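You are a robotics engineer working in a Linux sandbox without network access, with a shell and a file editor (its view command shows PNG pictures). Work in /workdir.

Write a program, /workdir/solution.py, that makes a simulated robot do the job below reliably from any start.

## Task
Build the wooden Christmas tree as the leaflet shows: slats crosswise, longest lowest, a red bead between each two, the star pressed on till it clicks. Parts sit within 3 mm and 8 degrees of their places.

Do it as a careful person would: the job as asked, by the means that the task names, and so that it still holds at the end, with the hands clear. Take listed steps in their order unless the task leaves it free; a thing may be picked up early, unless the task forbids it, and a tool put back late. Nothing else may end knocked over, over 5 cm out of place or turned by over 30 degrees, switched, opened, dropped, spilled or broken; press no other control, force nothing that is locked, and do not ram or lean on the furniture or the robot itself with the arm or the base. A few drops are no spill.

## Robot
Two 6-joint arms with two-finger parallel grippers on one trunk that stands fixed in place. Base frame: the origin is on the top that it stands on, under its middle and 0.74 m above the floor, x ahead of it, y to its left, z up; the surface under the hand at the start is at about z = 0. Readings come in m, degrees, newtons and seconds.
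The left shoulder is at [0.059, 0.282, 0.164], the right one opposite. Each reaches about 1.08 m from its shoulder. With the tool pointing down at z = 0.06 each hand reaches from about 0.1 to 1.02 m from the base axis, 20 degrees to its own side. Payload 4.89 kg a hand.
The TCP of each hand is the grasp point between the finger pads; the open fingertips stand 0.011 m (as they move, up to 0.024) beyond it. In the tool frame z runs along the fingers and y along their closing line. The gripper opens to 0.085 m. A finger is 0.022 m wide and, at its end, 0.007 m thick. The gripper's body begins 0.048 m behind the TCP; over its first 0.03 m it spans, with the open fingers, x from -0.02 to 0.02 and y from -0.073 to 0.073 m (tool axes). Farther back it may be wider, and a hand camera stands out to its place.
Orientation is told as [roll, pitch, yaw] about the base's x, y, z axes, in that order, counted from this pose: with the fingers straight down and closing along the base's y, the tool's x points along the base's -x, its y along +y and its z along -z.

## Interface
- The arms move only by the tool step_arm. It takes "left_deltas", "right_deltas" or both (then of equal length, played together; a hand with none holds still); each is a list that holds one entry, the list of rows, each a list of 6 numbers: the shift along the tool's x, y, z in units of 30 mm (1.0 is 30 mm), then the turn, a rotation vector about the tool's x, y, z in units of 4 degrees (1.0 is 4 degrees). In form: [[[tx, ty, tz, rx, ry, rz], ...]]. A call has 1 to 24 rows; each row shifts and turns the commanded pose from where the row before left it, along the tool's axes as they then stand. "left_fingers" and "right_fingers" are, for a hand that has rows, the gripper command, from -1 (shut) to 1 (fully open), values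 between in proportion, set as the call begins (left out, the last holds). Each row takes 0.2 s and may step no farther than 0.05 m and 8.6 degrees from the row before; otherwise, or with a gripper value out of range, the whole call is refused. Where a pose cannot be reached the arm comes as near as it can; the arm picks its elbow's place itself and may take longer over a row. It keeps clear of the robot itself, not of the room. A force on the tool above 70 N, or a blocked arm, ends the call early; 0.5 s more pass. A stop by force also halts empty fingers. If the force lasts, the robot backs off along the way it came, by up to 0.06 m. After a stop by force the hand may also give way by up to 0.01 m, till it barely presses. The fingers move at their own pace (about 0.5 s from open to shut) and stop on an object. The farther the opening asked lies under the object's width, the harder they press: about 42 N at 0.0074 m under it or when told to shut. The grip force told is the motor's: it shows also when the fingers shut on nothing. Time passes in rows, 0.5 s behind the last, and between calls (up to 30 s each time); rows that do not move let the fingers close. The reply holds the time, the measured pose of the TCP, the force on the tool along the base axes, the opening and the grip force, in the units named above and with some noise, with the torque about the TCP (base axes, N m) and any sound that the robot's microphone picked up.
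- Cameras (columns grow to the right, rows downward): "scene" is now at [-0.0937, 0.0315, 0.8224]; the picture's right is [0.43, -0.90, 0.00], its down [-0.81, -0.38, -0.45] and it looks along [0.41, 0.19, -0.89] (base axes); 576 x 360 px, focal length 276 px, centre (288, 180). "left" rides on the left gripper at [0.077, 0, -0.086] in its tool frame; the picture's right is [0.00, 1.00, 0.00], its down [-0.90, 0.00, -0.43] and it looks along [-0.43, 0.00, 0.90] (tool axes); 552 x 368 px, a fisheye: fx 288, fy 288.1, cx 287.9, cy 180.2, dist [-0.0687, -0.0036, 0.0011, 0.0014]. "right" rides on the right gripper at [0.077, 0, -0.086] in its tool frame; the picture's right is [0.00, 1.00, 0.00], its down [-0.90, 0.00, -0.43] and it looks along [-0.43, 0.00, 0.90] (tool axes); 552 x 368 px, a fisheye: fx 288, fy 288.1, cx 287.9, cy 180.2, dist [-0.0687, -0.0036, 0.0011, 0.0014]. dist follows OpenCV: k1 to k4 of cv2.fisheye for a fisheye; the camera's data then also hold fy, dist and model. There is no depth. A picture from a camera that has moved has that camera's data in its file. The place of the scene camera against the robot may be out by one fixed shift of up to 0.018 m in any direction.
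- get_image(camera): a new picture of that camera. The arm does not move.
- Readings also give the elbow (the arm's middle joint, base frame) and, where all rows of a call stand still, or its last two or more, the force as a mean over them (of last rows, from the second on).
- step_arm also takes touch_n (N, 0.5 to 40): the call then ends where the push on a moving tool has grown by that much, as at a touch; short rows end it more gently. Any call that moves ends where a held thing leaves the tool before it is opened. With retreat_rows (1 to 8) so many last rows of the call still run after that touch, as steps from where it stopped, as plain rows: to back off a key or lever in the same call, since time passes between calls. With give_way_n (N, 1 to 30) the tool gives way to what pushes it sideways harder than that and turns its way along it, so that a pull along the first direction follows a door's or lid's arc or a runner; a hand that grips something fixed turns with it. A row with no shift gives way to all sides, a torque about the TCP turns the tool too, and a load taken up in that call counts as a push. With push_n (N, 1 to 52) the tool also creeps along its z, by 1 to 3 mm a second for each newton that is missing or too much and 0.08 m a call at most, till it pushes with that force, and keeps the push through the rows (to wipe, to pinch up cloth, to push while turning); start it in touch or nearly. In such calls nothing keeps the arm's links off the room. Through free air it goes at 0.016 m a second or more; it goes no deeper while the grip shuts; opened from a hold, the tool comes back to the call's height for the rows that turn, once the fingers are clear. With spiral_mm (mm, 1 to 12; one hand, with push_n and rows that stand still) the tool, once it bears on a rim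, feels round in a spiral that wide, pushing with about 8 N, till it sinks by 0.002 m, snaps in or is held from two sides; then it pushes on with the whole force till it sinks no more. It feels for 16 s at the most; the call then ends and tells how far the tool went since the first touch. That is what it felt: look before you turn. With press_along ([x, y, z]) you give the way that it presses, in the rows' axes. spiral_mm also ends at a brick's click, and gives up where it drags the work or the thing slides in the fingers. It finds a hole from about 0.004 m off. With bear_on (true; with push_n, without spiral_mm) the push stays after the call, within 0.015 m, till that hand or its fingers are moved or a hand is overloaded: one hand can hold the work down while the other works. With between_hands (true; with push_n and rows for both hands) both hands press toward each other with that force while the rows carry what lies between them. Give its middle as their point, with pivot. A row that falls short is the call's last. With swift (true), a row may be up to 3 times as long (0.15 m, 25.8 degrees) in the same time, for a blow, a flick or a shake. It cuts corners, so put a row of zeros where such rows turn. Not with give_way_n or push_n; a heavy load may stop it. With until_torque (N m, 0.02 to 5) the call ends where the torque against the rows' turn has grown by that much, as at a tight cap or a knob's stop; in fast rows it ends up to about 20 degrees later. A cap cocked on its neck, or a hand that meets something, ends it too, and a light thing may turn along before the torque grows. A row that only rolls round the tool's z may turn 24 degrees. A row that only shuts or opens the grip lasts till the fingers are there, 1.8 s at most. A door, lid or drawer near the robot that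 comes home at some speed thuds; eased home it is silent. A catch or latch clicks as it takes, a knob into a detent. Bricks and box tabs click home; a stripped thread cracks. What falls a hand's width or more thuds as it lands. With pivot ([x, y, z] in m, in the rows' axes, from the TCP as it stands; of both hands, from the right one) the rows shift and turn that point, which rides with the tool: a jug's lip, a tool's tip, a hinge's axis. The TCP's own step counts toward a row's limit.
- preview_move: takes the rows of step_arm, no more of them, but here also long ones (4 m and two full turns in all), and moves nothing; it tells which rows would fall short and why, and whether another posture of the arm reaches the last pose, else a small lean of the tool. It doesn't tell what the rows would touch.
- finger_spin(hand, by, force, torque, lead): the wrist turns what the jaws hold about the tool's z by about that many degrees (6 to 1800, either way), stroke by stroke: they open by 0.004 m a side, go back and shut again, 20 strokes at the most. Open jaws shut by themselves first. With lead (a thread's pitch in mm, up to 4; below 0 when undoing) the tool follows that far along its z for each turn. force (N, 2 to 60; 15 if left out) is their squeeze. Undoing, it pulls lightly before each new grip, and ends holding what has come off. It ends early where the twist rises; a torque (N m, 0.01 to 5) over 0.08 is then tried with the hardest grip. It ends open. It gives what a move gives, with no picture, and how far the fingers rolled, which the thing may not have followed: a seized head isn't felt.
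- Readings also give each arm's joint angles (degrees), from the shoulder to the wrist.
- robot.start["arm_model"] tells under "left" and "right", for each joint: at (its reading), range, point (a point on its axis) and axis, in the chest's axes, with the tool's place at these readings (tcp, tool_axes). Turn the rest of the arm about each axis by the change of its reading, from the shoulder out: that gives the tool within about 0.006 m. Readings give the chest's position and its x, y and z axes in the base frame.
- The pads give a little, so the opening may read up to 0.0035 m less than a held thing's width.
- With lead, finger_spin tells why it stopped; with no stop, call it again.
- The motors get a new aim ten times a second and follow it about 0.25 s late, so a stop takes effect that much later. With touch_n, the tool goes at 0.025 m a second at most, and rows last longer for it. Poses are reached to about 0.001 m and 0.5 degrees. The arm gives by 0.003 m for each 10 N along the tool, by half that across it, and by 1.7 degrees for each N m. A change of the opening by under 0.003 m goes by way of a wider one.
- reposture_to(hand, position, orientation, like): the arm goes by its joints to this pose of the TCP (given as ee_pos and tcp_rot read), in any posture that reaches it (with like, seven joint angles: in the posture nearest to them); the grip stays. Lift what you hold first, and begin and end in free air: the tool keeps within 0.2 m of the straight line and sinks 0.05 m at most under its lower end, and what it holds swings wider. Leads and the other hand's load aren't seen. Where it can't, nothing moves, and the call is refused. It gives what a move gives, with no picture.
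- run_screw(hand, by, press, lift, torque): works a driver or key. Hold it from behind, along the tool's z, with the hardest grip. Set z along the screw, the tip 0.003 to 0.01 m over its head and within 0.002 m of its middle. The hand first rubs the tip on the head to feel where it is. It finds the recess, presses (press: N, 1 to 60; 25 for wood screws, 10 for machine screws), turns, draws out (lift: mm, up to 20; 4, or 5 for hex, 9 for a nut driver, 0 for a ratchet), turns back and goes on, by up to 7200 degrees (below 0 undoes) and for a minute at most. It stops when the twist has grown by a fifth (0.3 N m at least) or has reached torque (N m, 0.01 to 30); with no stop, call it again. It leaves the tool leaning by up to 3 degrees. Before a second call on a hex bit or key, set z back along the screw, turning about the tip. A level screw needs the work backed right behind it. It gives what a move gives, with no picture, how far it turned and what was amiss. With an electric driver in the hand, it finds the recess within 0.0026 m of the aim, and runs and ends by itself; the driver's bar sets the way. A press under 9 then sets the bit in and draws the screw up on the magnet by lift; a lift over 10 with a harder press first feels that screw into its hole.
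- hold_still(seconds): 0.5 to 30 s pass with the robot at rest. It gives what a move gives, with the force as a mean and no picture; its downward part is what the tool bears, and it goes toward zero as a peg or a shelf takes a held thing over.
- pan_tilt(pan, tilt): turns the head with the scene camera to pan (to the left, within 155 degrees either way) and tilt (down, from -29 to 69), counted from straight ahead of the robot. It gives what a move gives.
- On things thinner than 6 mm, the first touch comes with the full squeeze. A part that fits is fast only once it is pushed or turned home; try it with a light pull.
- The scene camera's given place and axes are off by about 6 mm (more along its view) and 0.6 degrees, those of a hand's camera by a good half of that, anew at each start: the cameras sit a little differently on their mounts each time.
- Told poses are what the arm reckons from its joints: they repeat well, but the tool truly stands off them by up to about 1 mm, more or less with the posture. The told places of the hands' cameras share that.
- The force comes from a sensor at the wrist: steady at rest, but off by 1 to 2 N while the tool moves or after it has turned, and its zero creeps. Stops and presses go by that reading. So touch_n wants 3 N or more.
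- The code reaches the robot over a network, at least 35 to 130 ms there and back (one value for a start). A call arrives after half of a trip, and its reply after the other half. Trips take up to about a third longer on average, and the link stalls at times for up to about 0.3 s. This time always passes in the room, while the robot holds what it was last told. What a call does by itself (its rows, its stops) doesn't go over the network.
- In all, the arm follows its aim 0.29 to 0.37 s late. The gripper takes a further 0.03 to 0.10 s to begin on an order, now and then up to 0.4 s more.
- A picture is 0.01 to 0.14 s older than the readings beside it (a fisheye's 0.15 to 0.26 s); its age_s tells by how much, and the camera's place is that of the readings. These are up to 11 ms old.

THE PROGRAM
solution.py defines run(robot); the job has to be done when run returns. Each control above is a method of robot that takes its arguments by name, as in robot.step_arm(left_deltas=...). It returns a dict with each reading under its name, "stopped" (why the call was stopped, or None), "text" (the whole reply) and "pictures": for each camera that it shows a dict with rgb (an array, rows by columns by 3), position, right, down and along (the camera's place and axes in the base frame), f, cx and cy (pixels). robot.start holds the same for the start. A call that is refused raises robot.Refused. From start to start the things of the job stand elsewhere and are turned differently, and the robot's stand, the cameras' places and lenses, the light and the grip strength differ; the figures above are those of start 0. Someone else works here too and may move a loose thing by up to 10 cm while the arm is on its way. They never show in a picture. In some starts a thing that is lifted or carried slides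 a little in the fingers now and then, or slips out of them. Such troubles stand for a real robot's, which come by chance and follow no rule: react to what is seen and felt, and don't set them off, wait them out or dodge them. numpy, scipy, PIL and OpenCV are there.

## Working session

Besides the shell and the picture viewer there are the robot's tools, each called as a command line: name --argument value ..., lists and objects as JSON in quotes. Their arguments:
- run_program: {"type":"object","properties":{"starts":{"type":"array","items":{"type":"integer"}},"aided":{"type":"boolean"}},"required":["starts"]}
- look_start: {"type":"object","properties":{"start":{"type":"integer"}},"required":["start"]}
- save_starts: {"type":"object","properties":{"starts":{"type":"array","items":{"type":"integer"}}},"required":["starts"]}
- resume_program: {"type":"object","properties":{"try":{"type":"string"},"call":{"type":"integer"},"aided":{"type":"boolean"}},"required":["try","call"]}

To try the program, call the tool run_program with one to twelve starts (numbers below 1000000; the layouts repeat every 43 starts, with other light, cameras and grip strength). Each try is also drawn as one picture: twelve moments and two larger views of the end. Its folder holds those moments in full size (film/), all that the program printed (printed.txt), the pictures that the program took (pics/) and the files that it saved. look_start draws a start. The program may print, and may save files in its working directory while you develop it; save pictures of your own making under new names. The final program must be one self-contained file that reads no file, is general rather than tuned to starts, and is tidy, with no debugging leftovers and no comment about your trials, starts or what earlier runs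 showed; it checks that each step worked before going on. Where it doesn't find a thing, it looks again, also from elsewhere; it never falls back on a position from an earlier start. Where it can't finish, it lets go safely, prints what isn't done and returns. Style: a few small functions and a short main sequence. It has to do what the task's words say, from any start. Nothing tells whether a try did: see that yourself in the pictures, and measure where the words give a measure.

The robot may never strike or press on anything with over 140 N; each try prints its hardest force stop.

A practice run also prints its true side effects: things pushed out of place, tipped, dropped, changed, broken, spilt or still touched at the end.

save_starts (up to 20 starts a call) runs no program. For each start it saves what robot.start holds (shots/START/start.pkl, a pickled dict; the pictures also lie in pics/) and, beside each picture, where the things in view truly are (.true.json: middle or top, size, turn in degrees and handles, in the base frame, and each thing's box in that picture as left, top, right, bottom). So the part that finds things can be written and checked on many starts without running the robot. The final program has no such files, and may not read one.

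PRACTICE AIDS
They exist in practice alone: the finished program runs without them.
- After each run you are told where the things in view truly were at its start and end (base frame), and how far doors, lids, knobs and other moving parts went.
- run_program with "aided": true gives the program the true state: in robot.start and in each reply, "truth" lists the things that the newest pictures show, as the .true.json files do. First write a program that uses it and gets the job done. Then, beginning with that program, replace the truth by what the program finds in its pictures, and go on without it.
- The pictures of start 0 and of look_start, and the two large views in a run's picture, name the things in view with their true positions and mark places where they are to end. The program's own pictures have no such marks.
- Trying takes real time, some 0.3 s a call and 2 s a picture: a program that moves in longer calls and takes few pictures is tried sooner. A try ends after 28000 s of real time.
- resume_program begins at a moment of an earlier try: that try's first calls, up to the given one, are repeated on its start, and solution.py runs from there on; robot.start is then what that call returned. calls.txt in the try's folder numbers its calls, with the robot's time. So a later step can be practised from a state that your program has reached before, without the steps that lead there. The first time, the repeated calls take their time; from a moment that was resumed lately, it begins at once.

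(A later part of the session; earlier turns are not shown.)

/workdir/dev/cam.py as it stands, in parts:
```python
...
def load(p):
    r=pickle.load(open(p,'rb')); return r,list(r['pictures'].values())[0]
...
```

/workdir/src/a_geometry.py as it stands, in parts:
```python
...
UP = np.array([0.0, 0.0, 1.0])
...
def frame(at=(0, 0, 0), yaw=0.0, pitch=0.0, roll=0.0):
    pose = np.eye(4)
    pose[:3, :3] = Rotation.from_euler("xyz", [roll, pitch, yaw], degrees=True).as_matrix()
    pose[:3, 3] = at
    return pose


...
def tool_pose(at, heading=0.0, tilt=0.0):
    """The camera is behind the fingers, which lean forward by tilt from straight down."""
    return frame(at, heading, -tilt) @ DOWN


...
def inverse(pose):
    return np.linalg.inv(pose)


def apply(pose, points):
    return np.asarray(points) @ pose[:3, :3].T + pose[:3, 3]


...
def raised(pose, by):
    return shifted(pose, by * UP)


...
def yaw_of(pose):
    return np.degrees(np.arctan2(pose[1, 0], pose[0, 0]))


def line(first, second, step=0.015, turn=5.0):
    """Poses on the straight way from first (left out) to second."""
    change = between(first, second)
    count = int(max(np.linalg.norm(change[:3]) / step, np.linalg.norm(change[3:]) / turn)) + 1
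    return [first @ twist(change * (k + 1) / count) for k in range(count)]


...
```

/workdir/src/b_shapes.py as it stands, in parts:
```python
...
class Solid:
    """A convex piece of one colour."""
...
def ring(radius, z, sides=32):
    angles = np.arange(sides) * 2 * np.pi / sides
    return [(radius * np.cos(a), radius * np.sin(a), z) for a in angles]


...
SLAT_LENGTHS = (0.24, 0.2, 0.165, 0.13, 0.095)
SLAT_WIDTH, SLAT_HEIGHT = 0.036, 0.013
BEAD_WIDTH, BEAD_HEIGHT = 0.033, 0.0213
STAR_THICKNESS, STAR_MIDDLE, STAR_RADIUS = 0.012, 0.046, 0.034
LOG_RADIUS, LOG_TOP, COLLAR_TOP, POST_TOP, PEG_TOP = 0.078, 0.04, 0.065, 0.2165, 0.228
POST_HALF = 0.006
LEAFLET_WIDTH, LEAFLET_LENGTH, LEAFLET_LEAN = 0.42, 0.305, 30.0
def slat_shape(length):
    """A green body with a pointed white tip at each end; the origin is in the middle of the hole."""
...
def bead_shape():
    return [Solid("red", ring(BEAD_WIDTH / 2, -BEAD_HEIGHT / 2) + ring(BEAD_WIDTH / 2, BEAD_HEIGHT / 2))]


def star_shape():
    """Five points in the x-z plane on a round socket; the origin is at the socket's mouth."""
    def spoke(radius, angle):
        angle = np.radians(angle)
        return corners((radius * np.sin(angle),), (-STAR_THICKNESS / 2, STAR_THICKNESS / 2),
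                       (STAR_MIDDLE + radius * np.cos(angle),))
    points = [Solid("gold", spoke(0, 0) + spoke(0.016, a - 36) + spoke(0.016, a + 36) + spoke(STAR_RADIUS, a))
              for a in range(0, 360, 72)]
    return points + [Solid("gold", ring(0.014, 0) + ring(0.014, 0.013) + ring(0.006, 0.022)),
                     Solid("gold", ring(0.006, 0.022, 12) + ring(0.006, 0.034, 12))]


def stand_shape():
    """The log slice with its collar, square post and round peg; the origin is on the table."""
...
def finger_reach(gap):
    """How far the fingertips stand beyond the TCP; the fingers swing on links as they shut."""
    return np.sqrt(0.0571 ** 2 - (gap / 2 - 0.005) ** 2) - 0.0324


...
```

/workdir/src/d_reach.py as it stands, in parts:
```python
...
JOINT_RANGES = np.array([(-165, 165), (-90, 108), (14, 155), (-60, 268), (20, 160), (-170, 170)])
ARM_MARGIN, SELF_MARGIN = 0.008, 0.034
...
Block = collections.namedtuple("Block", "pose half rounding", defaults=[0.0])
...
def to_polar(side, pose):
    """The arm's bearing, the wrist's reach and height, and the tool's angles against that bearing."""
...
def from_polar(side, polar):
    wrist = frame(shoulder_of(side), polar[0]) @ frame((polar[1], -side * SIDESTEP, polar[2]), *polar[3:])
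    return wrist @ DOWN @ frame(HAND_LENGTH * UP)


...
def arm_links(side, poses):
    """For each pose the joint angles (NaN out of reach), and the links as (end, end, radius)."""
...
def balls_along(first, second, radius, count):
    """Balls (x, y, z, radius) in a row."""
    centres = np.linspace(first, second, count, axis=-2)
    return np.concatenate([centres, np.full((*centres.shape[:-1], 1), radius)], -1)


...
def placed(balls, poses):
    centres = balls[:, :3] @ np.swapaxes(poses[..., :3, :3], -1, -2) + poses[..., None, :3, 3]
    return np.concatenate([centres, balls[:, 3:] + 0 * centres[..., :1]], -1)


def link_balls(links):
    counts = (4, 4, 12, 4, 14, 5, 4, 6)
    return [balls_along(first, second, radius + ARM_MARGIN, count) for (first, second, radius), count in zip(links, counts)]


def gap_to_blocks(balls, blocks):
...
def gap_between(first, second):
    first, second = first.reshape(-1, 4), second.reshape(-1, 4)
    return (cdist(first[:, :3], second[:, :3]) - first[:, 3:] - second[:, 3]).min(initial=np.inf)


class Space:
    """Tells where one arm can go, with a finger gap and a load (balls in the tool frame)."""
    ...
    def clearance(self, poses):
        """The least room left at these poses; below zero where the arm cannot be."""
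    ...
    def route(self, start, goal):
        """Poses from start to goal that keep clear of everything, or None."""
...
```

```bash
cd /workdir && cat > src/e_plan.py <<'E'


# ---------------------------------------------------------------- the parts, the room and the choice of grips

Kind = collections.namedtuple("Kind", "name shape colour half")
SLATS = [Kind(name + " slat", slat_shape(length), "green", (length / 2, SLAT_WIDTH / 2, SLAT_HEIGHT / 2))
         for name, length in zip(("longest", "long", "middle", "short", "shortest"), SLAT_LENGTHS)]
BEAD = Kind("bead", bead_shape(), "red", (BEAD_WIDTH / 2, BEAD_WIDTH / 2, BEAD_HEIGHT / 2))
STAR = Kind("star", star_shape(), "gold", (0.033, 0.014, STAR_HEIGHT / 2))
STEPS = [kind for slat in SLATS for kind in (slat, BEAD)][:-1] + [STAR]
STAND = stand_shape()

WALL = Block(frame((1.235, 0, 0)), (0.5, 2, 2))
HEAD_POLE = Block(frame(), (0, 0, 1), 0.055)
FINGER_PLAY = 0.011
APPROACH, HOVER, SIDE_LOOK = 0.11, 0.022, 0.045

Plan = collections.namedtuple("Plan", "arm part grip ready")


class Part:
    def __init__(self, kind, pose):
        self.kind, self.pose = kind, pose

    def block(self):
        if self.kind is BEAD:
            return Block(self.pose, (0, 0, BEAD_HEIGHT / 2), BEAD_WIDTH / 2)
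        return Block(self.pose, self.kind.half)

    def balls(self, tool):
        """Balls that fill the part, in the frame of a tool."""
        x, y, z = np.array(self.kind.half) - 0.007
        rows = [balls_along((-x, at, up), (x, at, up), 0.007, int(x / 0.008) + 2)
                for at in (-y, y) for up in np.linspace(-z, z, int(z / 0.008) + 2) if z > 0 or up > 0]
        return placed(np.vstack(rows), inverse(tool) @ self.pose)

    def width(self):
        """How wide it is between the fingers."""
        return STAR_THICKNESS if self.kind is STAR else 2 * self.kind.half[1]

    def opening(self):
        return self.width() + FINGER_PLAY * (2 if self.kind is STAR else 1)


def seat_height(step):
    if STEPS[step] is STAR:
        return POST_TOP + STAR_HEIGHT / 2
    return COLLAR_TOP + sum(2 * kind.half[2] for kind in STEPS[:step]) + STEPS[step].half[2]


class Room:
    """What is known of the table. The stand's x axis lies along the longest slat once that is on."""

    def __init__(self):
        self.stand = self.leaflet = None
        self.loose, self.done = [], 0

    def seat(self, step, turn=0):
        return self.stand @ frame(seat_height(step) * UP, turn + (90 if step % 4 == 2 else 0))

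    def seats(self, step):
        """All poses in which the part of this step sits right."""
        return [self.seat(step, turn) for turn in range(0, 360, 15 if STEPS[step] is BEAD else 180 if step else 90)]

    def tree(self):
        return [Part(STEPS[step], self.seat(step)) for step in range(self.done)]

    def stand_blocks(self):
        if self.stand is None:
            return []
        return [Block(self.stand, (0, 0, LOG_TOP), LOG_RADIUS + 0.005), Block(self.stand, (0, 0, COLLAR_TOP), 0.014),
                Block(self.stand, (POST_HALF, POST_HALF, POST_TOP)), Block(self.stand, (0, 0, PEG_TOP), 0.003)]

    def blocks(self, without=None):
        blocks = [WALL, HEAD_POLE] + self.stand_blocks()
        if self.leaflet is not None:
            blocks.append(Block(self.leaflet @ frame((0, 0.15, -0.082)), (LEAFLET_WIDTH / 2 + 0.01, 0.165, 0.087)))
        return blocks + [part.block() for part in self.tree() + self.loose if part is not without]


def low_grip(part, heading, tilt, back, floor=0.0):
    """The tool pose behind a part's middle at which the pads end just over what the part lies on."""
    lean = np.radians(tilt)
    height = floor + 0.002 + finger_reach(part.width()) * np.cos(lean) + 0.011 * abs(np.sin(lean))
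    return frame((*part.pose[:2, 3], height), heading) @ tool_pose((-back, 0, 0), 0, tilt)


def grips(part):
    """Tool poses that hold a part where it lies, each with a cost. They lean back to let the post pass."""
    ends = (yaw_of(part.pose), yaw_of(part.pose) + 180)
    if part.kind is STAR:
        return [(tool_pose(apply(part.pose, 0.006 * UP), heading, tilt), abs(tilt) * 3)
                for heading in ends for tilt in (0, 15, -15, 30)]
    if part.kind is BEAD:
        styles, ends = [(20, 0.009, 0), (30, 0.011, 5), (40, 0.011, 10), (0, 0, 15)], range(0, 360, 15)
    else:
        styles = [(10, 0.012, 0), (30, 0.02, 5), (20, 0.038, 20), (40, 0.009, 30), (0, 0, 30), (10, 0.056, 50),
                  (0, 0.073, 80), (-15, 0, 80)]
    return [(low_grip(part, heading, tilt, back), cost) for heading in ends for tilt, back, cost in styles
            if back < part.kind.half[0] - (0 if part.kind is BEAD else 0.024)]


def awkwardness(side, pose):
    """A cost for a wrist turned far round, or an arm folded or stretched."""
    bearing, reach, height, heading = to_polar(side, pose)[:4]
    return 0.3 * abs(heading) + 400 * max(0.25 - reach, reach - 0.75, 0)


def hovering(seat, hold):
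    """The tool pose that holds the part just over the peg; hold is the part's pose in the tool frame."""
    lowest = seat[2, 3] - (STAR_HEIGHT if seat[2, 3] > PEG_TOP else BEAD_HEIGHT) / 2
    return raised(seat @ inverse(hold), PEG_TOP + HOVER - lowest)


def aside(pose, by):
    return pose @ frame((0, by, 0))


def choose_seat(room, side, other_arm, part, tool, step, margin):
    """The seat that this arm can bring the part down to with this grip, or None."""
    hold, blocks = inverse(tool) @ part.pose, room.blocks(part)
    bare = Space(side, blocks, other_arm, part.opening())
    laden = Space(side, blocks, other_arm, part.opening(), part.balls(tool))
    for seat in sorted(room.seats(step), key=lambda seat: awkwardness(side, seat @ inverse(hold))):
        down, over = seat @ inverse(hold), hovering(seat, hold)
        if (bare.clearance([down]) > margin and bare.clearance(line(down, over, 0.03)) > margin
                and laden.clearance([aside(over, by) for by in (-SIDE_LOOK, 0, SIDE_LOOK)]) > 0):
            return seat
    return None


def approach(room, side, other_arm, part, grip, margin):
    """The pose from which the arm can go straight to this grip and draw the part back, or None."""
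    blocks = room.blocks(part)
    bare = Space(side, blocks, other_arm, part.opening())
    if bare.clearance([grip]) > margin:
        laden = Space(side, blocks, other_arm, part.opening(), part.balls(grip))
        for ready in (grip @ frame(-APPROACH * UP), raised(grip, APPROACH), raised(grip, 0.6 * APPROACH)):
            if bare.clearance(line(grip, ready)) > margin and laden.clearance(line(grip, ready)) > 0:
                return ready
    return None


def parking(room, side):
    """A pose high out of the way, with the shoulder turned clear of the tree."""
    tree = [Block(room.stand, (0, 0, 0.3), 0.11)] if room.stand is not None else []
    for bearing in range(0, 70, 10):
        pose = from_polar(side, (-side * bearing, 0.2, 0.73, 0, -60, 0))
        if gap_to_blocks(np.hstack(link_balls(arm_links(side, pose[None])[1])), tree) > 0.005:
            break
    return pose
E
python - <<'E'
s=open('/workdir/src/b_shapes.py').read()
s=s.replace("STAR_THICKNESS, STAR_MIDDLE, STAR_RADIUS = 0.012, 0.046, 0.034","STAR_THICKNESS, STAR_HEIGHT, STAR_RADIUS = 0.012, 0.08, 0.034")
s=s.replace("(STAR_MIDDLE + radius * np.cos(angle),))","(STAR_HEIGHT / 2 - STAR_RADIUS + radius * np.cos(angle),))")
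s=s.replace("the origin is at the socket's mouth.","the origin is at half its height.")
s=s.replace('''ring(0.014, 0) + ring(0.014, 0.013) + ring(0.006, 0.022)),
                     Solid("gold", ring(0.006, 0.022, 12) + ring(0.006, 0.034, 12))]''','''ring(0.014, -0.04) + ring(0.014, -0.027) + ring(0.006, -0.018)),
                     Solid("gold", ring(0.006, -0.018, 12) + ring(0.006, -0.006, 12))]''')
open('/workdir/src/b_shapes.py','w').write(s)
E
cat > dev/world.py <<'E'
import json
NAMES={'longest green slat':SLATS[0],'long green slat':SLATS[1],'middle green slat':SLATS[2],'short green slat':SLATS[3],'shortest green slat':SLATS[4],'red spacer bead':BEAD,'gold star':STAR}
def leaflet_from_truth(t):
    return frame((*t['centre'][:2],0),t['yaw'])@frame((0,-0.0965,0),roll=60)
def room_from(things):
    room=Room()
    for t in things:
        if t['name'] in NAMES:
            k=NAMES[t['name']]; room.loose.append(Part(k,frame((*t['centre'][:2],k.half[2]),t['yaw'])))
        elif 'stand' in t['name']: room.stand=frame((*t['centre'][:2],0),t['yaw'])
        elif 'leaflet' in t['name']: room.leaflet=leaflet_from_truth(t)
    return room
def things_of(s):
    T={}
    for c in ['scene','left','right']:
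        for t in json.load(open(f'/workdir/shots/{s}/pics/000_{c}.true.json'))['things']: T[(t['name'],tuple(t['centre']))]=t
    return list(T.values())
E
cat > dev/t4.py <<'E'
import sys,pickle,time; sys.path.insert(0,'dev')
for f in ['src/a_geometry.py','src/b_shapes.py','src/c_vision.py','src/d_reach.py','src/e_plan.py','dev/world.py']: exec(open(f).read())
np.set_printoptions(suppress=True,precision=3,linewidth=200)
def options(room,step):
    out={}
    for side in (1,-1):
        other=parking(room,-side)
        c=[(cost+awkwardness(side,g),i,p,g) for p in room.loose if p.kind is STEPS[step] for i,(g,cost) in enumerate(grips(p))]
        c.sort(key=lambda x:x[:2]); res='-'
        for margin in (0.005,0.0):
            for cost,i,p,g in c:
                r=approach(room,side,other,p,g,margin)
                if r is None: continue
                if res=='-': res='pick'
                seat=choose_seat(room,side,other,p,g,step,margin)
                if seat is None: continue
                if Space(side,room.blocks(),other,p.opening()).route(parking(room,side),r) is None: res='noroute1'; continue
                if Space(side,room.blocks(p),other,p.opening(),p.balls(g)).route(r,hovering(seat,inverse(g)@p.pose)) is None: res='noroute2'; continue
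                res=(cost,margin,p,g,seat); break
            if not isinstance(res,str): break
        out[side]=res
    return out
for s in map(int,sys.argv[1:]):
    room=room_from(things_of(s)); t=time.time(); txt=[]
    for step in range(10):
        o=options(room,step); good=[r for r in o.values() if not isinstance(r,str)]
        txt.append('/'.join(r if isinstance(r,str) else '%d%s'%(round(-to_polar(1,r[3])[4]),'' if r[1] else '!') for r in o.values())+('' if good else '***'))
        if good:
            best=min(good,key=lambda r:r[0]); room.loose.remove(best[2])
            if step==0: room.stand=frame(room.stand[:3,3],yaw_of(best[4]))
        else:
            ps=[p for p in room.loose if p.kind is STEPS[step]]
            if ps: room.loose.remove(ps[0])
            else: txt[-1]='?'
        room.done+=1
    print(s,'  '.join(txt),'%.1fs'%(time.time()-t),flush=True)
E
export OMP_NUM_THREADS=1; (python dev/t4.py $(seq 0 9) & python dev/t4.py $(seq 10 19); wait) | sort -n
```

```text
0 noroute1/pick***  40!/40  -/-***  40/40  noroute1/-***  30/30  10/0  30!/20  10/0  -15/0 10.5s
1 20/10  40/40  30/-  40/40  30/pick  30/30  10/10  20/20  10/30  0/0 3.6s
2 20/40  40/40  -/-***  40/40  noroute1/-***  30/30  10/10  20/20  10/10  0/0 5.4s
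3 20/10  40/40  -/-***  40/40  30/-  40/30  10/10  20/20  10/0  0/0 3.4s
4 20/20  40/40  -/-***  40/40  30/-  30/30  10/10  0/20  10/10  0/0 3.2s
5 20/20  40/40  30/-  40/40  30/20  30/30  10/10  0/20  10/10  0/0 4.1s
6 20/noroute2  40/40  30/30  40/40  30/-  30/30  20/10  20/20  10/10  0/0 3.7s
7 20/40  40/40  -/-***  40/40  30/pick  30/30  10/10  0/20  10/10  0/0 4.8s
8 20/0  40/40  30/-  40/40  40/-  30/30  10/10  20/20  10/10  -/0 3.5s
9 20/10  40/40  30/30  40/40  30/-  30/30  10/10  30/20  10/10  0/0 4.0s
10 20/40  40/40  -/-***  40/40  30/30!  30/30  10/10  0/20  10/10  0/0 2.7s
11 20/40  40/40  -/-***  40/40  30/pick  30/30  10/10  20/30  10/10  0/0 5.9s
12 20/10!  40/40  -/-***  40/40  30/-  30/30  10/10  20/20  10/10  0/0 3.2s
13 20/40  40/40  30/-  40/40  30/-  30/30  10/10  20/20  10/10  0/0 4.5s
14 20/20  40/40  -/-***  40/40  20/30!  30/30  10/10  30/20  10/10  0/0 4.6s
15 20/40  40/40  -/-***  40/40  30/10!  30/30  10/10  0/20  30/10  0/0 5.9s
16 20/noroute2  40/40  -/-***  40/40  30/-  30/30  10/10  0/20  10/10  0/0 3.6s
17 20/10  40/40  -/-***  40/40  30/-  30/30  10/10  20/0  40/10  0/0 3.7s
18 30!/30!  40/40  -/-***  40/40  30/-  30/30  10/10  20/20  10/0  0/0 3.8s
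19 20/10  40/40  30/-  40/40  30/noroute1  30/30  10/10  0/20  10/10  30!/-15 4.1s
```

```bash
cd /workdir && cat > dev/why.py <<'E'
def why(sp,poses):
    poses=np.array(poses); joints,links=arm_links(sp.side,poses)
    bad=~((joints>JOINT_RANGES[:,0])&(joints<JOINT_RANGES[:,1]))
    if bad.any(): return 'joint %s %s'%(np.flatnonzero(bad.any(0))+1,joints[bad.any(1)][0].round())
    links,hand,load=link_balls(links),placed(sp.hand,poses),placed(sp.load,poses)
    names=['base','shoulder','upper','elbow','fore','w1','w2','w3','hand','load']; allb=links+[hand,load]; out={}
    for n,b in list(zip(names,allb))[1:]:
        if not b.size: continue
        for i,k in enumerate(sp.blocks): out[n+'-block%d%s'%(i,k.pose[:2,3].round(2))]=gap_to_blocks(b,[k])
        out[n+'-other']=gap_between(b,sp.other)-SELF_MARGIN
        out[n+'-table']=np.min(b[...,2]-b[...,3]+np.where(b[...,3]<0.01,0.012,-0.002))
        if n in('w3','hand','load'):
            for m,c in list(zip(names,allb))[:3]: out[n+'-'+m]=min(gap_between(*p) for p in zip(b,c))-(SELF_MARGIN if n!='load' else 0)
    return [(k,round(float(v),3)) for k,v in sorted(out.items(),key=lambda x:x[1])[:2]]
E
cat > dev/t5.py <<'E'
import sys,pickle,time; sys.path.insert(0,'dev')
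for f in ['src/a_geometry.py','src/b_shapes.py','src/c_vision.py','src/d_reach.py','src/e_plan.py','dev/world.py','dev/why.py']: exec(open(f).read())
np.set_printoptions(suppress=True,precision=3,linewidth=200)
for s in map(int,sys.argv[1:]):
    room=room_from(things_of(s)); room.loose=[p for p in room.loose if p.kind is not SLATS[0]]; p=[p for p in room.loose if p.kind is SLATS[1]][0]
    print('start',s,p.pose[:2,3],yaw_of(p.pose),'stand',room.stand[:2,3])
    if len(sys.argv)<6:
      for side in(1,-1):
        for g,c in grips(p):
            sp=Space(side,room.blocks(p),parking(room,-side),p.opening())
            print('  ',side,g[:3,3],to_polar(side,g).round(2),why(sp,[g]))
E
python dev/t5.py $(seq 0 19); python dev/t5.py 3 7
```

```text
start 0 [0.194 0.46 ] -62.0 stand [0.129 0.213]
start 1 [0.288 0.421] -89.99999999999999 stand [0.342 0.15 ]
start 2 [0.241 0.488] -95.0 stand [0.216 0.209]
start 3 [0.178 0.343] 92.0 stand [0.396 0.156]
start 4 [0.208 0.281] -86.0 stand [0.365 0.149]
start 5 [0.213 0.347] -52.0 stand [0.329 0.126]
start 6 [0.275 0.364] -79.0 stand [0.429 0.144]
start 7 [0.243 0.394] 75.0 stand [0.26  0.157]
start 8 [0.111 0.251] -69.0 stand [0.338 0.075]
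start 9 [0.204 0.283] -75.0 stand [0.387 0.12 ]
start 10 [0.228 0.381] -103.0 stand [0.313 0.128]
start 11 [0.224 0.427] -59.00000000000001 stand [0.311 0.202]
start 12 [0.209 0.376] -130.0 stand [0.348 0.15 ]
start 13 [0.271 0.503] -96.00000000000001 stand [0.278 0.271]
start 14 [0.209 0.386] -109.99999999999999 stand [0.28  0.156]
start 15 [0.24  0.416] -74.0 stand [0.255 0.168]
start 16 [0.211 0.466] -101.0 stand [0.393 0.204]
start 17 [0.161 0.269] -127.00000000000001 stand [0.398 0.075]
start 18 [0.249 0.388] -106.0 stand [0.311 0.137]
start 19 [0.278 0.384] -82.0 stand [0.389 0.077]
start 3 [0.178 0.343] 92.0 stand [0.396 0.156]
   1 [0.178 0.331 0.027] [  1.46   0.12   0.1   90.54 -10.     0.  ] joint [3] [ -1. -55. 166. 111. 100.  91.]
   1 [0.179 0.323 0.028] [-28.19   0.21   0.07 120.19 -30.     0.  ] joint [3] [ 28. -18. 159. 124. 116. 124.]
   1 [0.179 0.305 0.028] [-23.07   0.19   0.09 115.07 -20.     0.  ] joint [3] [ 23. -26. 161. 126. 108. 116.]
   1 [0.178 0.334 0.027] [-33.27   0.24   0.05 125.27 -40.     0.  ] joint [3] [ 33.  -9. 156. 121. 122. 133.]
   1 [0.178 0.343 0.025] [38.87  0.04  0.1  53.13  0.    0.  ] joint [2 3] [-39. -95. 164.  70.  90.  53.]
   1 [0.18  0.287 0.027] [-16.25   0.17   0.1  108.25 -10.     0.  ] joint [3] [ 16. -35. 163. 125.  99. 109.]
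   1 [0.181 0.27  0.025] [-7.06  0.14  0.1  99.06 -0.    0.  ] joint [3] [  7. -45. 165. 120.  90.  99.]
   1 [0.178 0.343 0.027] [82.91  0.    0.1   9.09 15.    0.  ] joint [1 2 3 4 5 6] [nan nan nan nan nan nan]
   1 [0.178 0.355 0.027] [  78.79    0.      0.1  -166.79  -10.      0.  ] joint [1 2 3 4 5 6] [nan nan nan nan nan nan]
   1 [0.177 0.363 0.028] [119.48   0.     0.07 152.52 -30.     0.  ] joint [1 2 3 4 5 6] [nan nan nan nan nan nan]
   1 [0.177 0.381 0.028] [111.01   0.     0.09 160.99 -20.     0.  ] joint [1 2 3 4 5 6] [nan nan nan nan nan nan]
   1 [0.178 0.352 0.027] [108.25   0.05   0.05 163.75 -40.     0.  ] joint [3] [-108.  -81.  164.   45.  100.  167.]
   1 [0.178 0.343 0.025] [  38.87    0.04    0.1  -126.87    0.      0.  ] joint [2 3] [ -39.  -95.  164.   70.   90. -127.]
   1 [0.176 0.399 0.027] [100.37   0.     0.1  171.63 -10.     0.  ] joint [1 2 3 4 5 6] [nan nan nan nan nan nan]
   1 [0.175 0.416 0.025] [  87.99    0.      0.1  -175.99   -0.      0.  ] joint [1 2 3 4 5 6] [nan nan nan nan nan nan]
   1 [0.178 0.343 0.027] [ -2.6    0.13   0.1  -85.4   15.     0.  ] joint [3] [  3. -50. 166. 115. 105. -85.]
   -1 [0.178 0.331 0.027] [ 69.66   0.71   0.1   22.34 -10.     0.  ] [('hand-other', -0.031), ('w3-other', -0.031)]
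   -1 [0.179 0.323 0.028] [ 66.62   0.62   0.07  25.38 -30.    -0.  ] [('w3-other', -0.028), ('hand-other', -0.024)]
   -1 [0.179 0.305 0.028] [ 67.4    0.64   0.09  24.6  -20.     0.  ] [('w3-other', -0.029), ('hand-other', -0.028)]
   -1 [0.178 0.334 0.027] [ 65.65   0.6    0.05  26.35 -40.    -0.  ] [('w3-other', -0.024), ('hand-other', -0.018)]
   -1 [0.178 0.343 0.025] [71.21  0.76  0.1  20.79  0.    0.  ] [('elbow-block1[0. 0.]', -0.039), ('hand-other', -0.033)]
   -1 [0.18  0.287 0.027] [ 68.22   0.66   0.1   23.78 -10.    -0.  ] [('hand-other', -0.031), ('w3-other', -0.029)]
   -1 [0.181 0.27  0.025] [69.06  0.69  0.1  22.94  0.    0.  ] [('hand-other', -0.031), ('w3-other', -0.029)]
   -1 [0.178 0.343 0.027] [72.77  0.82  0.1  19.23 15.    0.  ] [('elbow-block1[0. 0.]', -0.063), ('upper-block1[0. 0.]', -0.058)]
   -1 [0.178 0.355 0.027] [  72.57    0.81    0.1  -160.57  -10.      0.  ] [('elbow-block1[0. 0.]', -0.063), ('upper-block1[0. 0.]', -0.055)]
   -1 [0.177 0.363 0.028] [  74.41    0.9     0.07 -162.41  -30.      0.  ] joint [2 3 4] [ 74.  nan  nan  nan  99. 165.]
   -1 [0.177 0.381 0.028] [  74.01    0.88    0.09 -162.01  -20.      0.  ] [('elbow-block1[0. 0.]', -0.063), ('hand-other', -0.058)]
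   -1 [0.178 0.352 0.027] [  74.85    0.92    0.05 -162.85  -40.      0.  ] joint [2 3 4] [ 75.  nan  nan  nan 101. 167.]
   -1 [0.178 0.343 0.025] [  71.21    0.76    0.1  -159.21   -0.      0.  ] [('elbow-block1[0. 0.]', -0.039), ('hand-other', -0.033)]
   -1 [0.176 0.399 0.027] [  73.54    0.86    0.1  -161.54  -10.      0.  ] [('elbow-block1[0. 0.]', -0.063), ('hand-other', -0.06)]
   -1 [0.175 0.416 0.025] [  73.      0.83    0.1  -161.     -0.      0.  ] [('elbow-block1[0. 0.]', -0.063), ('hand-other', -0.06)]
   -1 [0.178 0.343 0.027] [  69.39    0.7     0.1  -157.39   15.     -0.  ] [('w3-other', -0.031), ('hand-other', -0.03)]
start 7 [0.243 0.394] 75.0 stand [0.26  0.157]
   1 [0.24  0.382 0.027] [ 21.19   0.13   0.1   53.81 -10.     0.  ] joint [3] [-21. -45. 167. 128.  98.  53.]
   1 [0.238 0.375 0.028] [-10.1    0.17   0.07  85.1  -30.     0.  ] joint [3] [ 10. -17. 167. 152. 120.  84.]
   1 [0.233 0.357 0.028] [ -3.19   0.16   0.09  78.19 -20.     0.  ] joint [3] [  3. -29. 166. 142. 110.  77.]
   1 [0.241 0.385 0.027] [-17.55   0.19   0.05  92.55 -40.     0.  ] joint [3] [ 18.  -5. 166. 159. 130.  93.]
   1 [0.243 0.394 0.025] [38.38  0.13  0.1  36.62  0.    0.  ] joint [3] [-38. -50. 166. 116.  90.  37.]
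   1 [0.229 0.34  0.027] [  5.01   0.15   0.1   69.99 -10.     0.  ] joint [3] [ -5. -39. 166. 131.  99.  70.]
   1 [0.224 0.323 0.025] [14.28  0.14  0.1  60.72 -0.    0.  ] joint [3] [-14. -46. 165. 119.  90.  61.]
   1 [0.243 0.394 0.027] [51.34  0.15  0.1  23.66 15.    0.  ] joint [3] [-51. -43. 162. 106.  84.  23.]
   1 [0.246 0.406 0.027] [  49.97    0.15    0.1  -154.97  -10.     -0.  ] joint [3] [ -50.  -44.  163.  110.   86. -155.]
   1 [0.248 0.413 0.028] [  59.72    0.21    0.07 -164.72  -30.      0.  ] joint [3] [ -60.  -23.  156.  104.   82. -167.]
   1 [0.253 0.431 0.028] [  58.1     0.19    0.09 -163.1   -20.      0.  ] joint [3] [ -58.  -30.  158.  110.   84. -164.]
   1 [0.245 0.403 0.027] [  61.29    0.22    0.05 -166.29  -40.      0.  ] [('hand-shoulder', -0.014), ('hand-upper', -0.002)]
   1 [0.243 0.394 0.025] [  38.38    0.13    0.1  -143.38    0.      0.  ] joint [3] [ -38.  -50.  166.  116.   90. -143.]
   1 [0.257 0.448 0.027] [  55.89    0.17    0.1  -160.89  -10.      0.  ] joint [3] [ -56.  -34.  161.  117.   87. -161.]
   1 [0.262 0.465 0.025] [  52.84    0.16    0.1  -157.84   -0.      0.  ] joint [3] [ -53.  -37.  164.  127.   90. -158.]
   1 [0.243 0.394 0.027] [  18.08    0.13    0.1  -123.08   15.      0.  ] joint [3] [ -18.  -41.  168.  136.  103. -124.]
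   -1 [0.24  0.382 0.027] [ 67.6    0.77   0.1    7.4  -10.     0.  ] [('elbow-block1[0. 0.]', -0.039), ('upper-block1[0. 0.]', -0.026)]
   -1 [0.238 0.375 0.028] [ 66.66   0.68   0.07   8.34 -30.     0.  ] [('w1-block4[0.26 0.16]', -0.036), ('w1-block5[0.26 0.16]', -0.031)]
   -1 [0.233 0.357 0.028] [ 66.9    0.7    0.09   8.1  -20.     0.  ] [('w1-block4[0.26 0.16]', -0.039), ('w1-block5[0.26 0.16]', -0.036)]
   -1 [0.241 0.385 0.027] [ 66.36   0.66   0.05   8.64 -40.     0.  ] [('elbow-block1[0. 0.]', -0.032), ('w1-block4[0.26 0.16]', -0.026)]
   -1 [0.243 0.394 0.025] [68.09  0.82  0.1   6.91  0.    0.  ] [('elbow-block1[0. 0.]', -0.051), ('upper-block1[0. 0.]', -0.037)]
   -1 [0.229 0.34  0.027] [ 67.16   0.72   0.1    7.84 -10.     0.  ] [('elbow-block1[0. 0.]', -0.022), ('w1-block5[0.26 0.16]', -0.019)]
   -1 [0.224 0.323 0.025] [67.42  0.75  0.1   7.58  0.    0.  ] [('elbow-block1[0. 0.]', -0.027), ('upper-block1[0. 0.]', -0.015)]
   -1 [0.243 0.394 0.027] [68.57  0.89  0.1   6.43 15.    0.  ] [('elbow-block1[0. 0.]', -0.049), ('upper-block1[0. 0.]', -0.041)]
   -1 [0.246 0.406 0.027] [  68.51    0.88    0.1  -173.51  -10.      0.  ] joint [6] [ 69.  67.  30.  87.  91. 174.]
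   -1 [0.248 0.413 0.028] [  69.1     0.97    0.07 -174.1   -30.      0.  ] joint [2 3 4 6] [ 69.  nan  nan  nan  93. 175.]
   -1 [0.253 0.431 0.028] [  68.97    0.95    0.09 -173.97  -20.      0.  ] joint [2 3 4 6] [ 69.  nan  nan  nan  92. 174.]
   -1 [0.245 0.403 0.027] [  69.24    0.99    0.05 -174.24  -40.      0.  ] joint [2 3 4 6] [ 69.  nan  nan  nan  94. 176.]
   -1 [0.243 0.394 0.025] [  68.09    0.82    0.1  -173.09    0.      0.  ] joint [6] [ 68.  56.  53. 110.  90. 173.]
   -1 [0.257 0.448 0.027] [  68.82    0.92    0.1  -173.82  -10.      0.  ] joint [2 3 4 6] [ 69.  nan  nan  nan  91. 174.]
   -1 [0.262 0.465 0.025] [  68.65    0.9     0.1  -173.65   -0.      0.  ] joint [6] [ 69.  73.  21.  93.  90. 174.]
   -1 [0.243 0.394 0.027] [  67.52    0.76    0.1  -172.52   15.      0.  ] joint [6] [ 68.  50.  71. 136.  88. 173.]
```

```bash
cd /workdir && cat runs/005_start1/solution.py | tail -32; cut -c1-220 runs/005_start1/printed.txt | head -70
```

```text
            if s.last['stopped']: break
        s.cmd[h]=(np.array(p,float),R)
        pm,Rm=s.pose(h)
        print('go',h,np.round(p,4),'err mm',np.round((pm-p)*1000,1),'deg',np.round(np.degrees(Rot.from_matrix(Rm@R.T).as_rotvec()),2),s.last['stopped'],'F',s.last[h+'_ft_force'],'gap',s.last[h+'_finger_gap'],'t',s.last['time'],list(s.last.get('pictures',{})))
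        if s.last['stopped']: s.cmd[h]=s.pose(h); print(s.last['text'])
        return s.last
    def snap(s,cam,name):
        r=s.r.get_image(camera=cam)
        s.log.append((name,r)); 
        cv2.imwrite(name+'.png',r['pictures'][cam]['rgb'][:,:,::-1])
        pickle.dump(dict(r),open(name+'.pkl','wb'))
        return r
import json,time
def run(robot):
    b=Bot(robot); rng=np.random.default_rng(0); out=[]
    b.go('right',[0.5,-0.5,0.35],rpy(0,0,0))
    b.go('left',[0.40,0.35,0.38],rpy(0,0,0))
    def row(p0,Ra,p,R): return list(map(float,np.r_[Ra.T@(p-p0)/0.03,np.degrees(Rot.from_matrix(Ra.T@R).as_rotvec())/4]))
    def batch(n):
      for i in range(n):
        p0,Ra=b.pose('left')
        a=rng.uniform(-1.4,0.6); d=np.array([np.cos(a),np.sin(a),0]); z=rng.choice([0.015,0.015,0.1,0.2,0.3])
        R=rpy(0,-rng.choice([0,15,30,40]),rng.uniform(-170,170))
        B=np.array([0.06,0.42,z]); p1=B+0.5*d; p2=B+0.03*d
        r=robot.preview_move(left_deltas=[[row(p0,Ra,p1,R),row(p1,R,p2,R)]])
        out.append(dict(p1=p1.tolist(),p2=p2.tolist(),R=R.tolist(),text=r['text'],q=b.last['left_joint angles']))
    batch(250)
    try:
        b.last=robot.reposture_to(hand='left',position=[0.40,0.35,0.38],orientation=[0,0,180],like=[-10,0,0,90,270,-90,0]); print(b.last['text'])
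        batch(150)
    except Exception as e: print('refused',e)
    json.dump(out,open('prev.json','w'))
go right [ 0.5  -0.5   0.35] err mm [ 0.7 -0.2  0.5] deg [ 0.2 -0.1  0. ] None F [0.0, 0.2, -0.2] gap 0.0851 t 2.6 []
go left [0.4  0.35 0.38] err mm [0.9 0.2 0.1] deg [-0.1 -0.2 -0. ] None F [0.2, -0.9, -0.9] gap 0.0851 t 4.9 []
time: 22.9
left_ee_pos: [0.4006, 0.3502, 0.3799]
left_tcp_rot: [-0.2, 0.1, -179.9]
left_ft_force: [-0.2, 0.0, -0.1]
left_moment: [0.19, 0.03, -0.07]
left_finger_gap: 0.0851
left_finger_force: 0.1
left_joint angles: [-11.0, 4.0, 0.0, 81.0, 265.1, -90.1, -10.9]
left_elbow: [0.0912, 0.419, 0.5881]
right_ee_pos: [0.5008, -0.4998, 0.3503]
right_tcp_rot: [0.1, 0.0, 0.0]
right_ft_force: [0.0, 0.4, -0.1]
right_moment: [-0.05, 0.01, 0.01]
right_finger_gap: 0.0851
right_finger_force: 0.1
right_joint angles: [-27.7, -8.7, 0.0, 97.5, 88.8, 89.9, -27.7]
right_elbow: [0.0059, -0.384, 0.584]
chest position: [-0.0, -0.0, 0.1642]
chest axes: [[1.0, 0.0, 0.0], [0.0, 1.0, 0.0], [0.0, 0.0, 1.0]]
head pan, tilt: [14.2, 59.3]
```

```bash
cd /workdir && cat dev/m2.py; python - <<'E'
import json,collections,re
o=json.load(open('/workdir/runs/005_start1/prev.json'))
for k in (0,1,2,260,261,262,263): print(o[k]['text'],o[k]['q'])
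print(collections.Counter((i>=250,re.sub(r'[-\d.]+','#',x['text'])) for i,x in enumerate(o)))
E
```

```text
import sys; sys.path.insert(0,'dev')
from kin import *; import json,re,collections
D=json.load(open('runs/005_start1/prev.json'))
for d in D[:4]: print(d['text'])
C=collections.Counter(); res=[]
for i,d in enumerate(D):
    m=re.search(r'row (\d): ([^;]*); short by ([\d.]+) m and ([\d.]+) deg',d['text'])
    if not m: C[d['text'][:60]]+=1; continue
    C[m.group(1),m.group(2)]+=1
    if m.group(1)=='2' and 'row 1' not in d['text']:
        p1,p2=np.array(d['p1']),np.array(d['p2']); p=p2+(p1-p2)/0.47*float(m.group(3))
        fl=1 if i<250 else -1
        k=ik(1,p,np.array(d['R']),fl)
        if k is None: print('none',m.group(2)); continue
        res.append((fl,m.group(2)[-12:],round(np.linalg.norm(p[:2]-[0.06,0.42]),3),p[2],m.group(4),k[0].round(),[(a,float(round(v,3))) for a,v in pairs(k[1])[:3]]))
print(C)
for r in sorted(res,key=lambda r:(r[0],r[1],r[6][0][0],r[6][0][1]))[::4]: print(*r)
left hand would fall short: row 2 (row 2: joint 6 at its end (1 is at the shoulder); short by 0.271 m and 1.0 degrees; no clear posture reaches the last pose from here) [-11.2, -23.0, 0.0, 103.2, 80.3, 89.8, -11.3]
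left hand would fall short: row 1, 2 (row 1: joint 6 at its end (1 is at the shoulder); short by 0.072 m and 17.0 degrees; no clear posture reaches the last pose from here) [-11.2, -23.0, 0.0, 103.2, 80.3, 89.8, -11.3]
left hand would fall short: row 2 (row 2: the arm can't take that pose from this posture; short by 0.203 m and 0.0 degrees; no clear posture reaches the last pose from here; it does with the tool turned by [12.0, -8.0, 5.0] degrees about the base axes) [-11.2, -23.0, 0.0, 103.2, 80.3, 89.8, -11.3]
left hand would fall short: row 1, 2 (row 1: joint 4 at its end (1 is at the shoulder); short by 0.206 m and 22.0 degrees; no clear posture reaches the last pose from here) [-11.0, 4.0, 0.0, 81.0, 265.1, -90.1, -10.9]
left hand would fall short: row 1, 2 (row 1: joint 4 at its end (1 is at the shoulder); short by 0.412 m and 116.0 degrees; no clear posture reaches the last pose from here) [-11.0, 4.0, 0.0, 81.0, 265.1, -90.1, -10.9]
left hand would fall short: row 1, 2 (row 1: joint 4 at its end (1 is at the shoulder); short by 0.231 m and 99.0 degrees; no clear posture reaches the last pose from here) [-11.0, 4.0, 0.0, 81.0, 265.1, -90.1, -10.9]
left hand would fall short: row 1, 2 (row 1: joint 4 at its end (1 is at the shoulder); short by 0.306 m and 104.0 degrees; no clear posture reaches the last pose from here) [-11.0, 4.0, 0.0, 81.0, 265.1, -90.1, -10.9]
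Counter({(False, "left hand would fall short: row # (row #: the arm would meet the robot's body; short by # m and # degrees; no clear posture reaches the last pose from here)"): 160, (True, 'left hand would fall short: row #, # (row #: joint # at its end (# is at the shoulder); short by # m and # degrees; no clear posture reaches the last pose from here)'): 110, (False, "left hand would fall short: row # (row #: the arm can't take that pose from this posture; short by # m and # degrees; no clear posture reaches the last pose from here; it does with the tool turned by [#, #, #] degrees about the base axes)"): 21, (False, 'left hand would fall short: row # (row #: joint # at its end (# is at the shoulder); short by # m and # degrees; no clear posture reaches the last pose from here)'): 16, (False, 'left hand would fall short: row #, # (row #: joint # at its end (# is at the shoulder); short by # m and # degrees; no clear posture reaches the last pose from here)'): 12, (False, 'left hand would fall short: row # (row #: joint # at its end (# is at the shoulder); short by # m and # degrees; no clear posture reaches the last pose from here; it does with the tool turned by [#, #, #] degrees about the base axes)'): 12, (False, "left hand would fall short: row # (row #: the arm would meet the robot's body; short by # m and # degrees; no clear posture reaches the last pose from here; it does with the tool turned by [#, #, #] degrees about the base axes)"): 11, (True, 'left hand would fall short: row # (row #: joint # at its end (# is at the shoulder); short by # m and # degrees; no clear posture reaches the last pose from here; it does with the tool turned by [#, #, #] degrees about the base axes)'): 11, (True, 'left hand would fall short: row #, # (row #: joint # at its end (# is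 at the shoulder); short by # m and # degrees; no clear posture reaches the last pose from here; it does with the tool turned by [#, #, #] degrees about the base axes)'): 8, (True, 'left hand would fall short: row # (row #: joint # at its end (# is at the shoulder); short by # m and # degrees; no clear posture reaches the last pose from here)'): 7, (False, 'every row is in reach'): 5, (False, 'left hand would fall short: row #, # (row #: joint # at its end (# is at the shoulder); short by # m and # degrees; another posture of the arm reaches the last pose)'): 4, (False, 'left hand would fall short: row # (row #: joint # at its end (# is at the shoulder); short by # m and # degrees; another posture of the arm reaches the last pose)'): 3, (True, 'every row is in reach'): 3, (True, 'left hand would fall short: row #, # (row #: joint # at its end (# is at the shoulder); short by # m and # degrees; another posture of the arm reaches the last pose)'): 3, (True, "left hand would fall short: row # (row #: the arm would meet the robot's body; short by # m and # degrees; another posture of the arm reaches the last pose)"): 3, (True, "left hand would fall short: row # (row #: the arm can't take that pose from this posture; short by # m and # degrees; no clear posture reaches the last pose from here; it does with the tool turned by [#, #, #] degrees about the base axes)"): 3, (False, "left hand would fall short: row # (row #: the arm can't take that pose from this posture; short by # m and # degrees; another posture of the arm reaches the last pose)"): 2, (False, 'left hand would fall short: row # (row #: the arm would meet the other arm; short by # m and # degrees; another posture of the arm reaches the last pose)'): 1, (False, 'left hand would fall short: row #, # (row #: the arm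 would meet the other arm; short by # m and # degrees; no clear posture reaches the last pose from here)'): 1, (False, "left hand would fall short: row # (row #: the arm can't take that pose from this posture; short by # m and # degrees; no clear posture reaches the last pose from here)"): 1, (False, 'left hand would fall short: row #, # (row #: joint # at its end (# is at the shoulder); short by # m and # degrees; no clear posture reaches the last pose from here; it does with the tool turned by [#, #, #] degrees about the base axes)'): 1, (True, "left hand would fall short: row # (row #: the arm would meet the robot's body; short by # m and # degrees; no clear posture reaches the last pose from here; it does with the tool turned by [#, #, #] degrees about the base axes)"): 1, (True, 'left hand would fall short: row # (row #: joint # at its end (# is at the shoulder); short by # m and # degrees; another posture of the arm reaches the last pose)'): 1})
```

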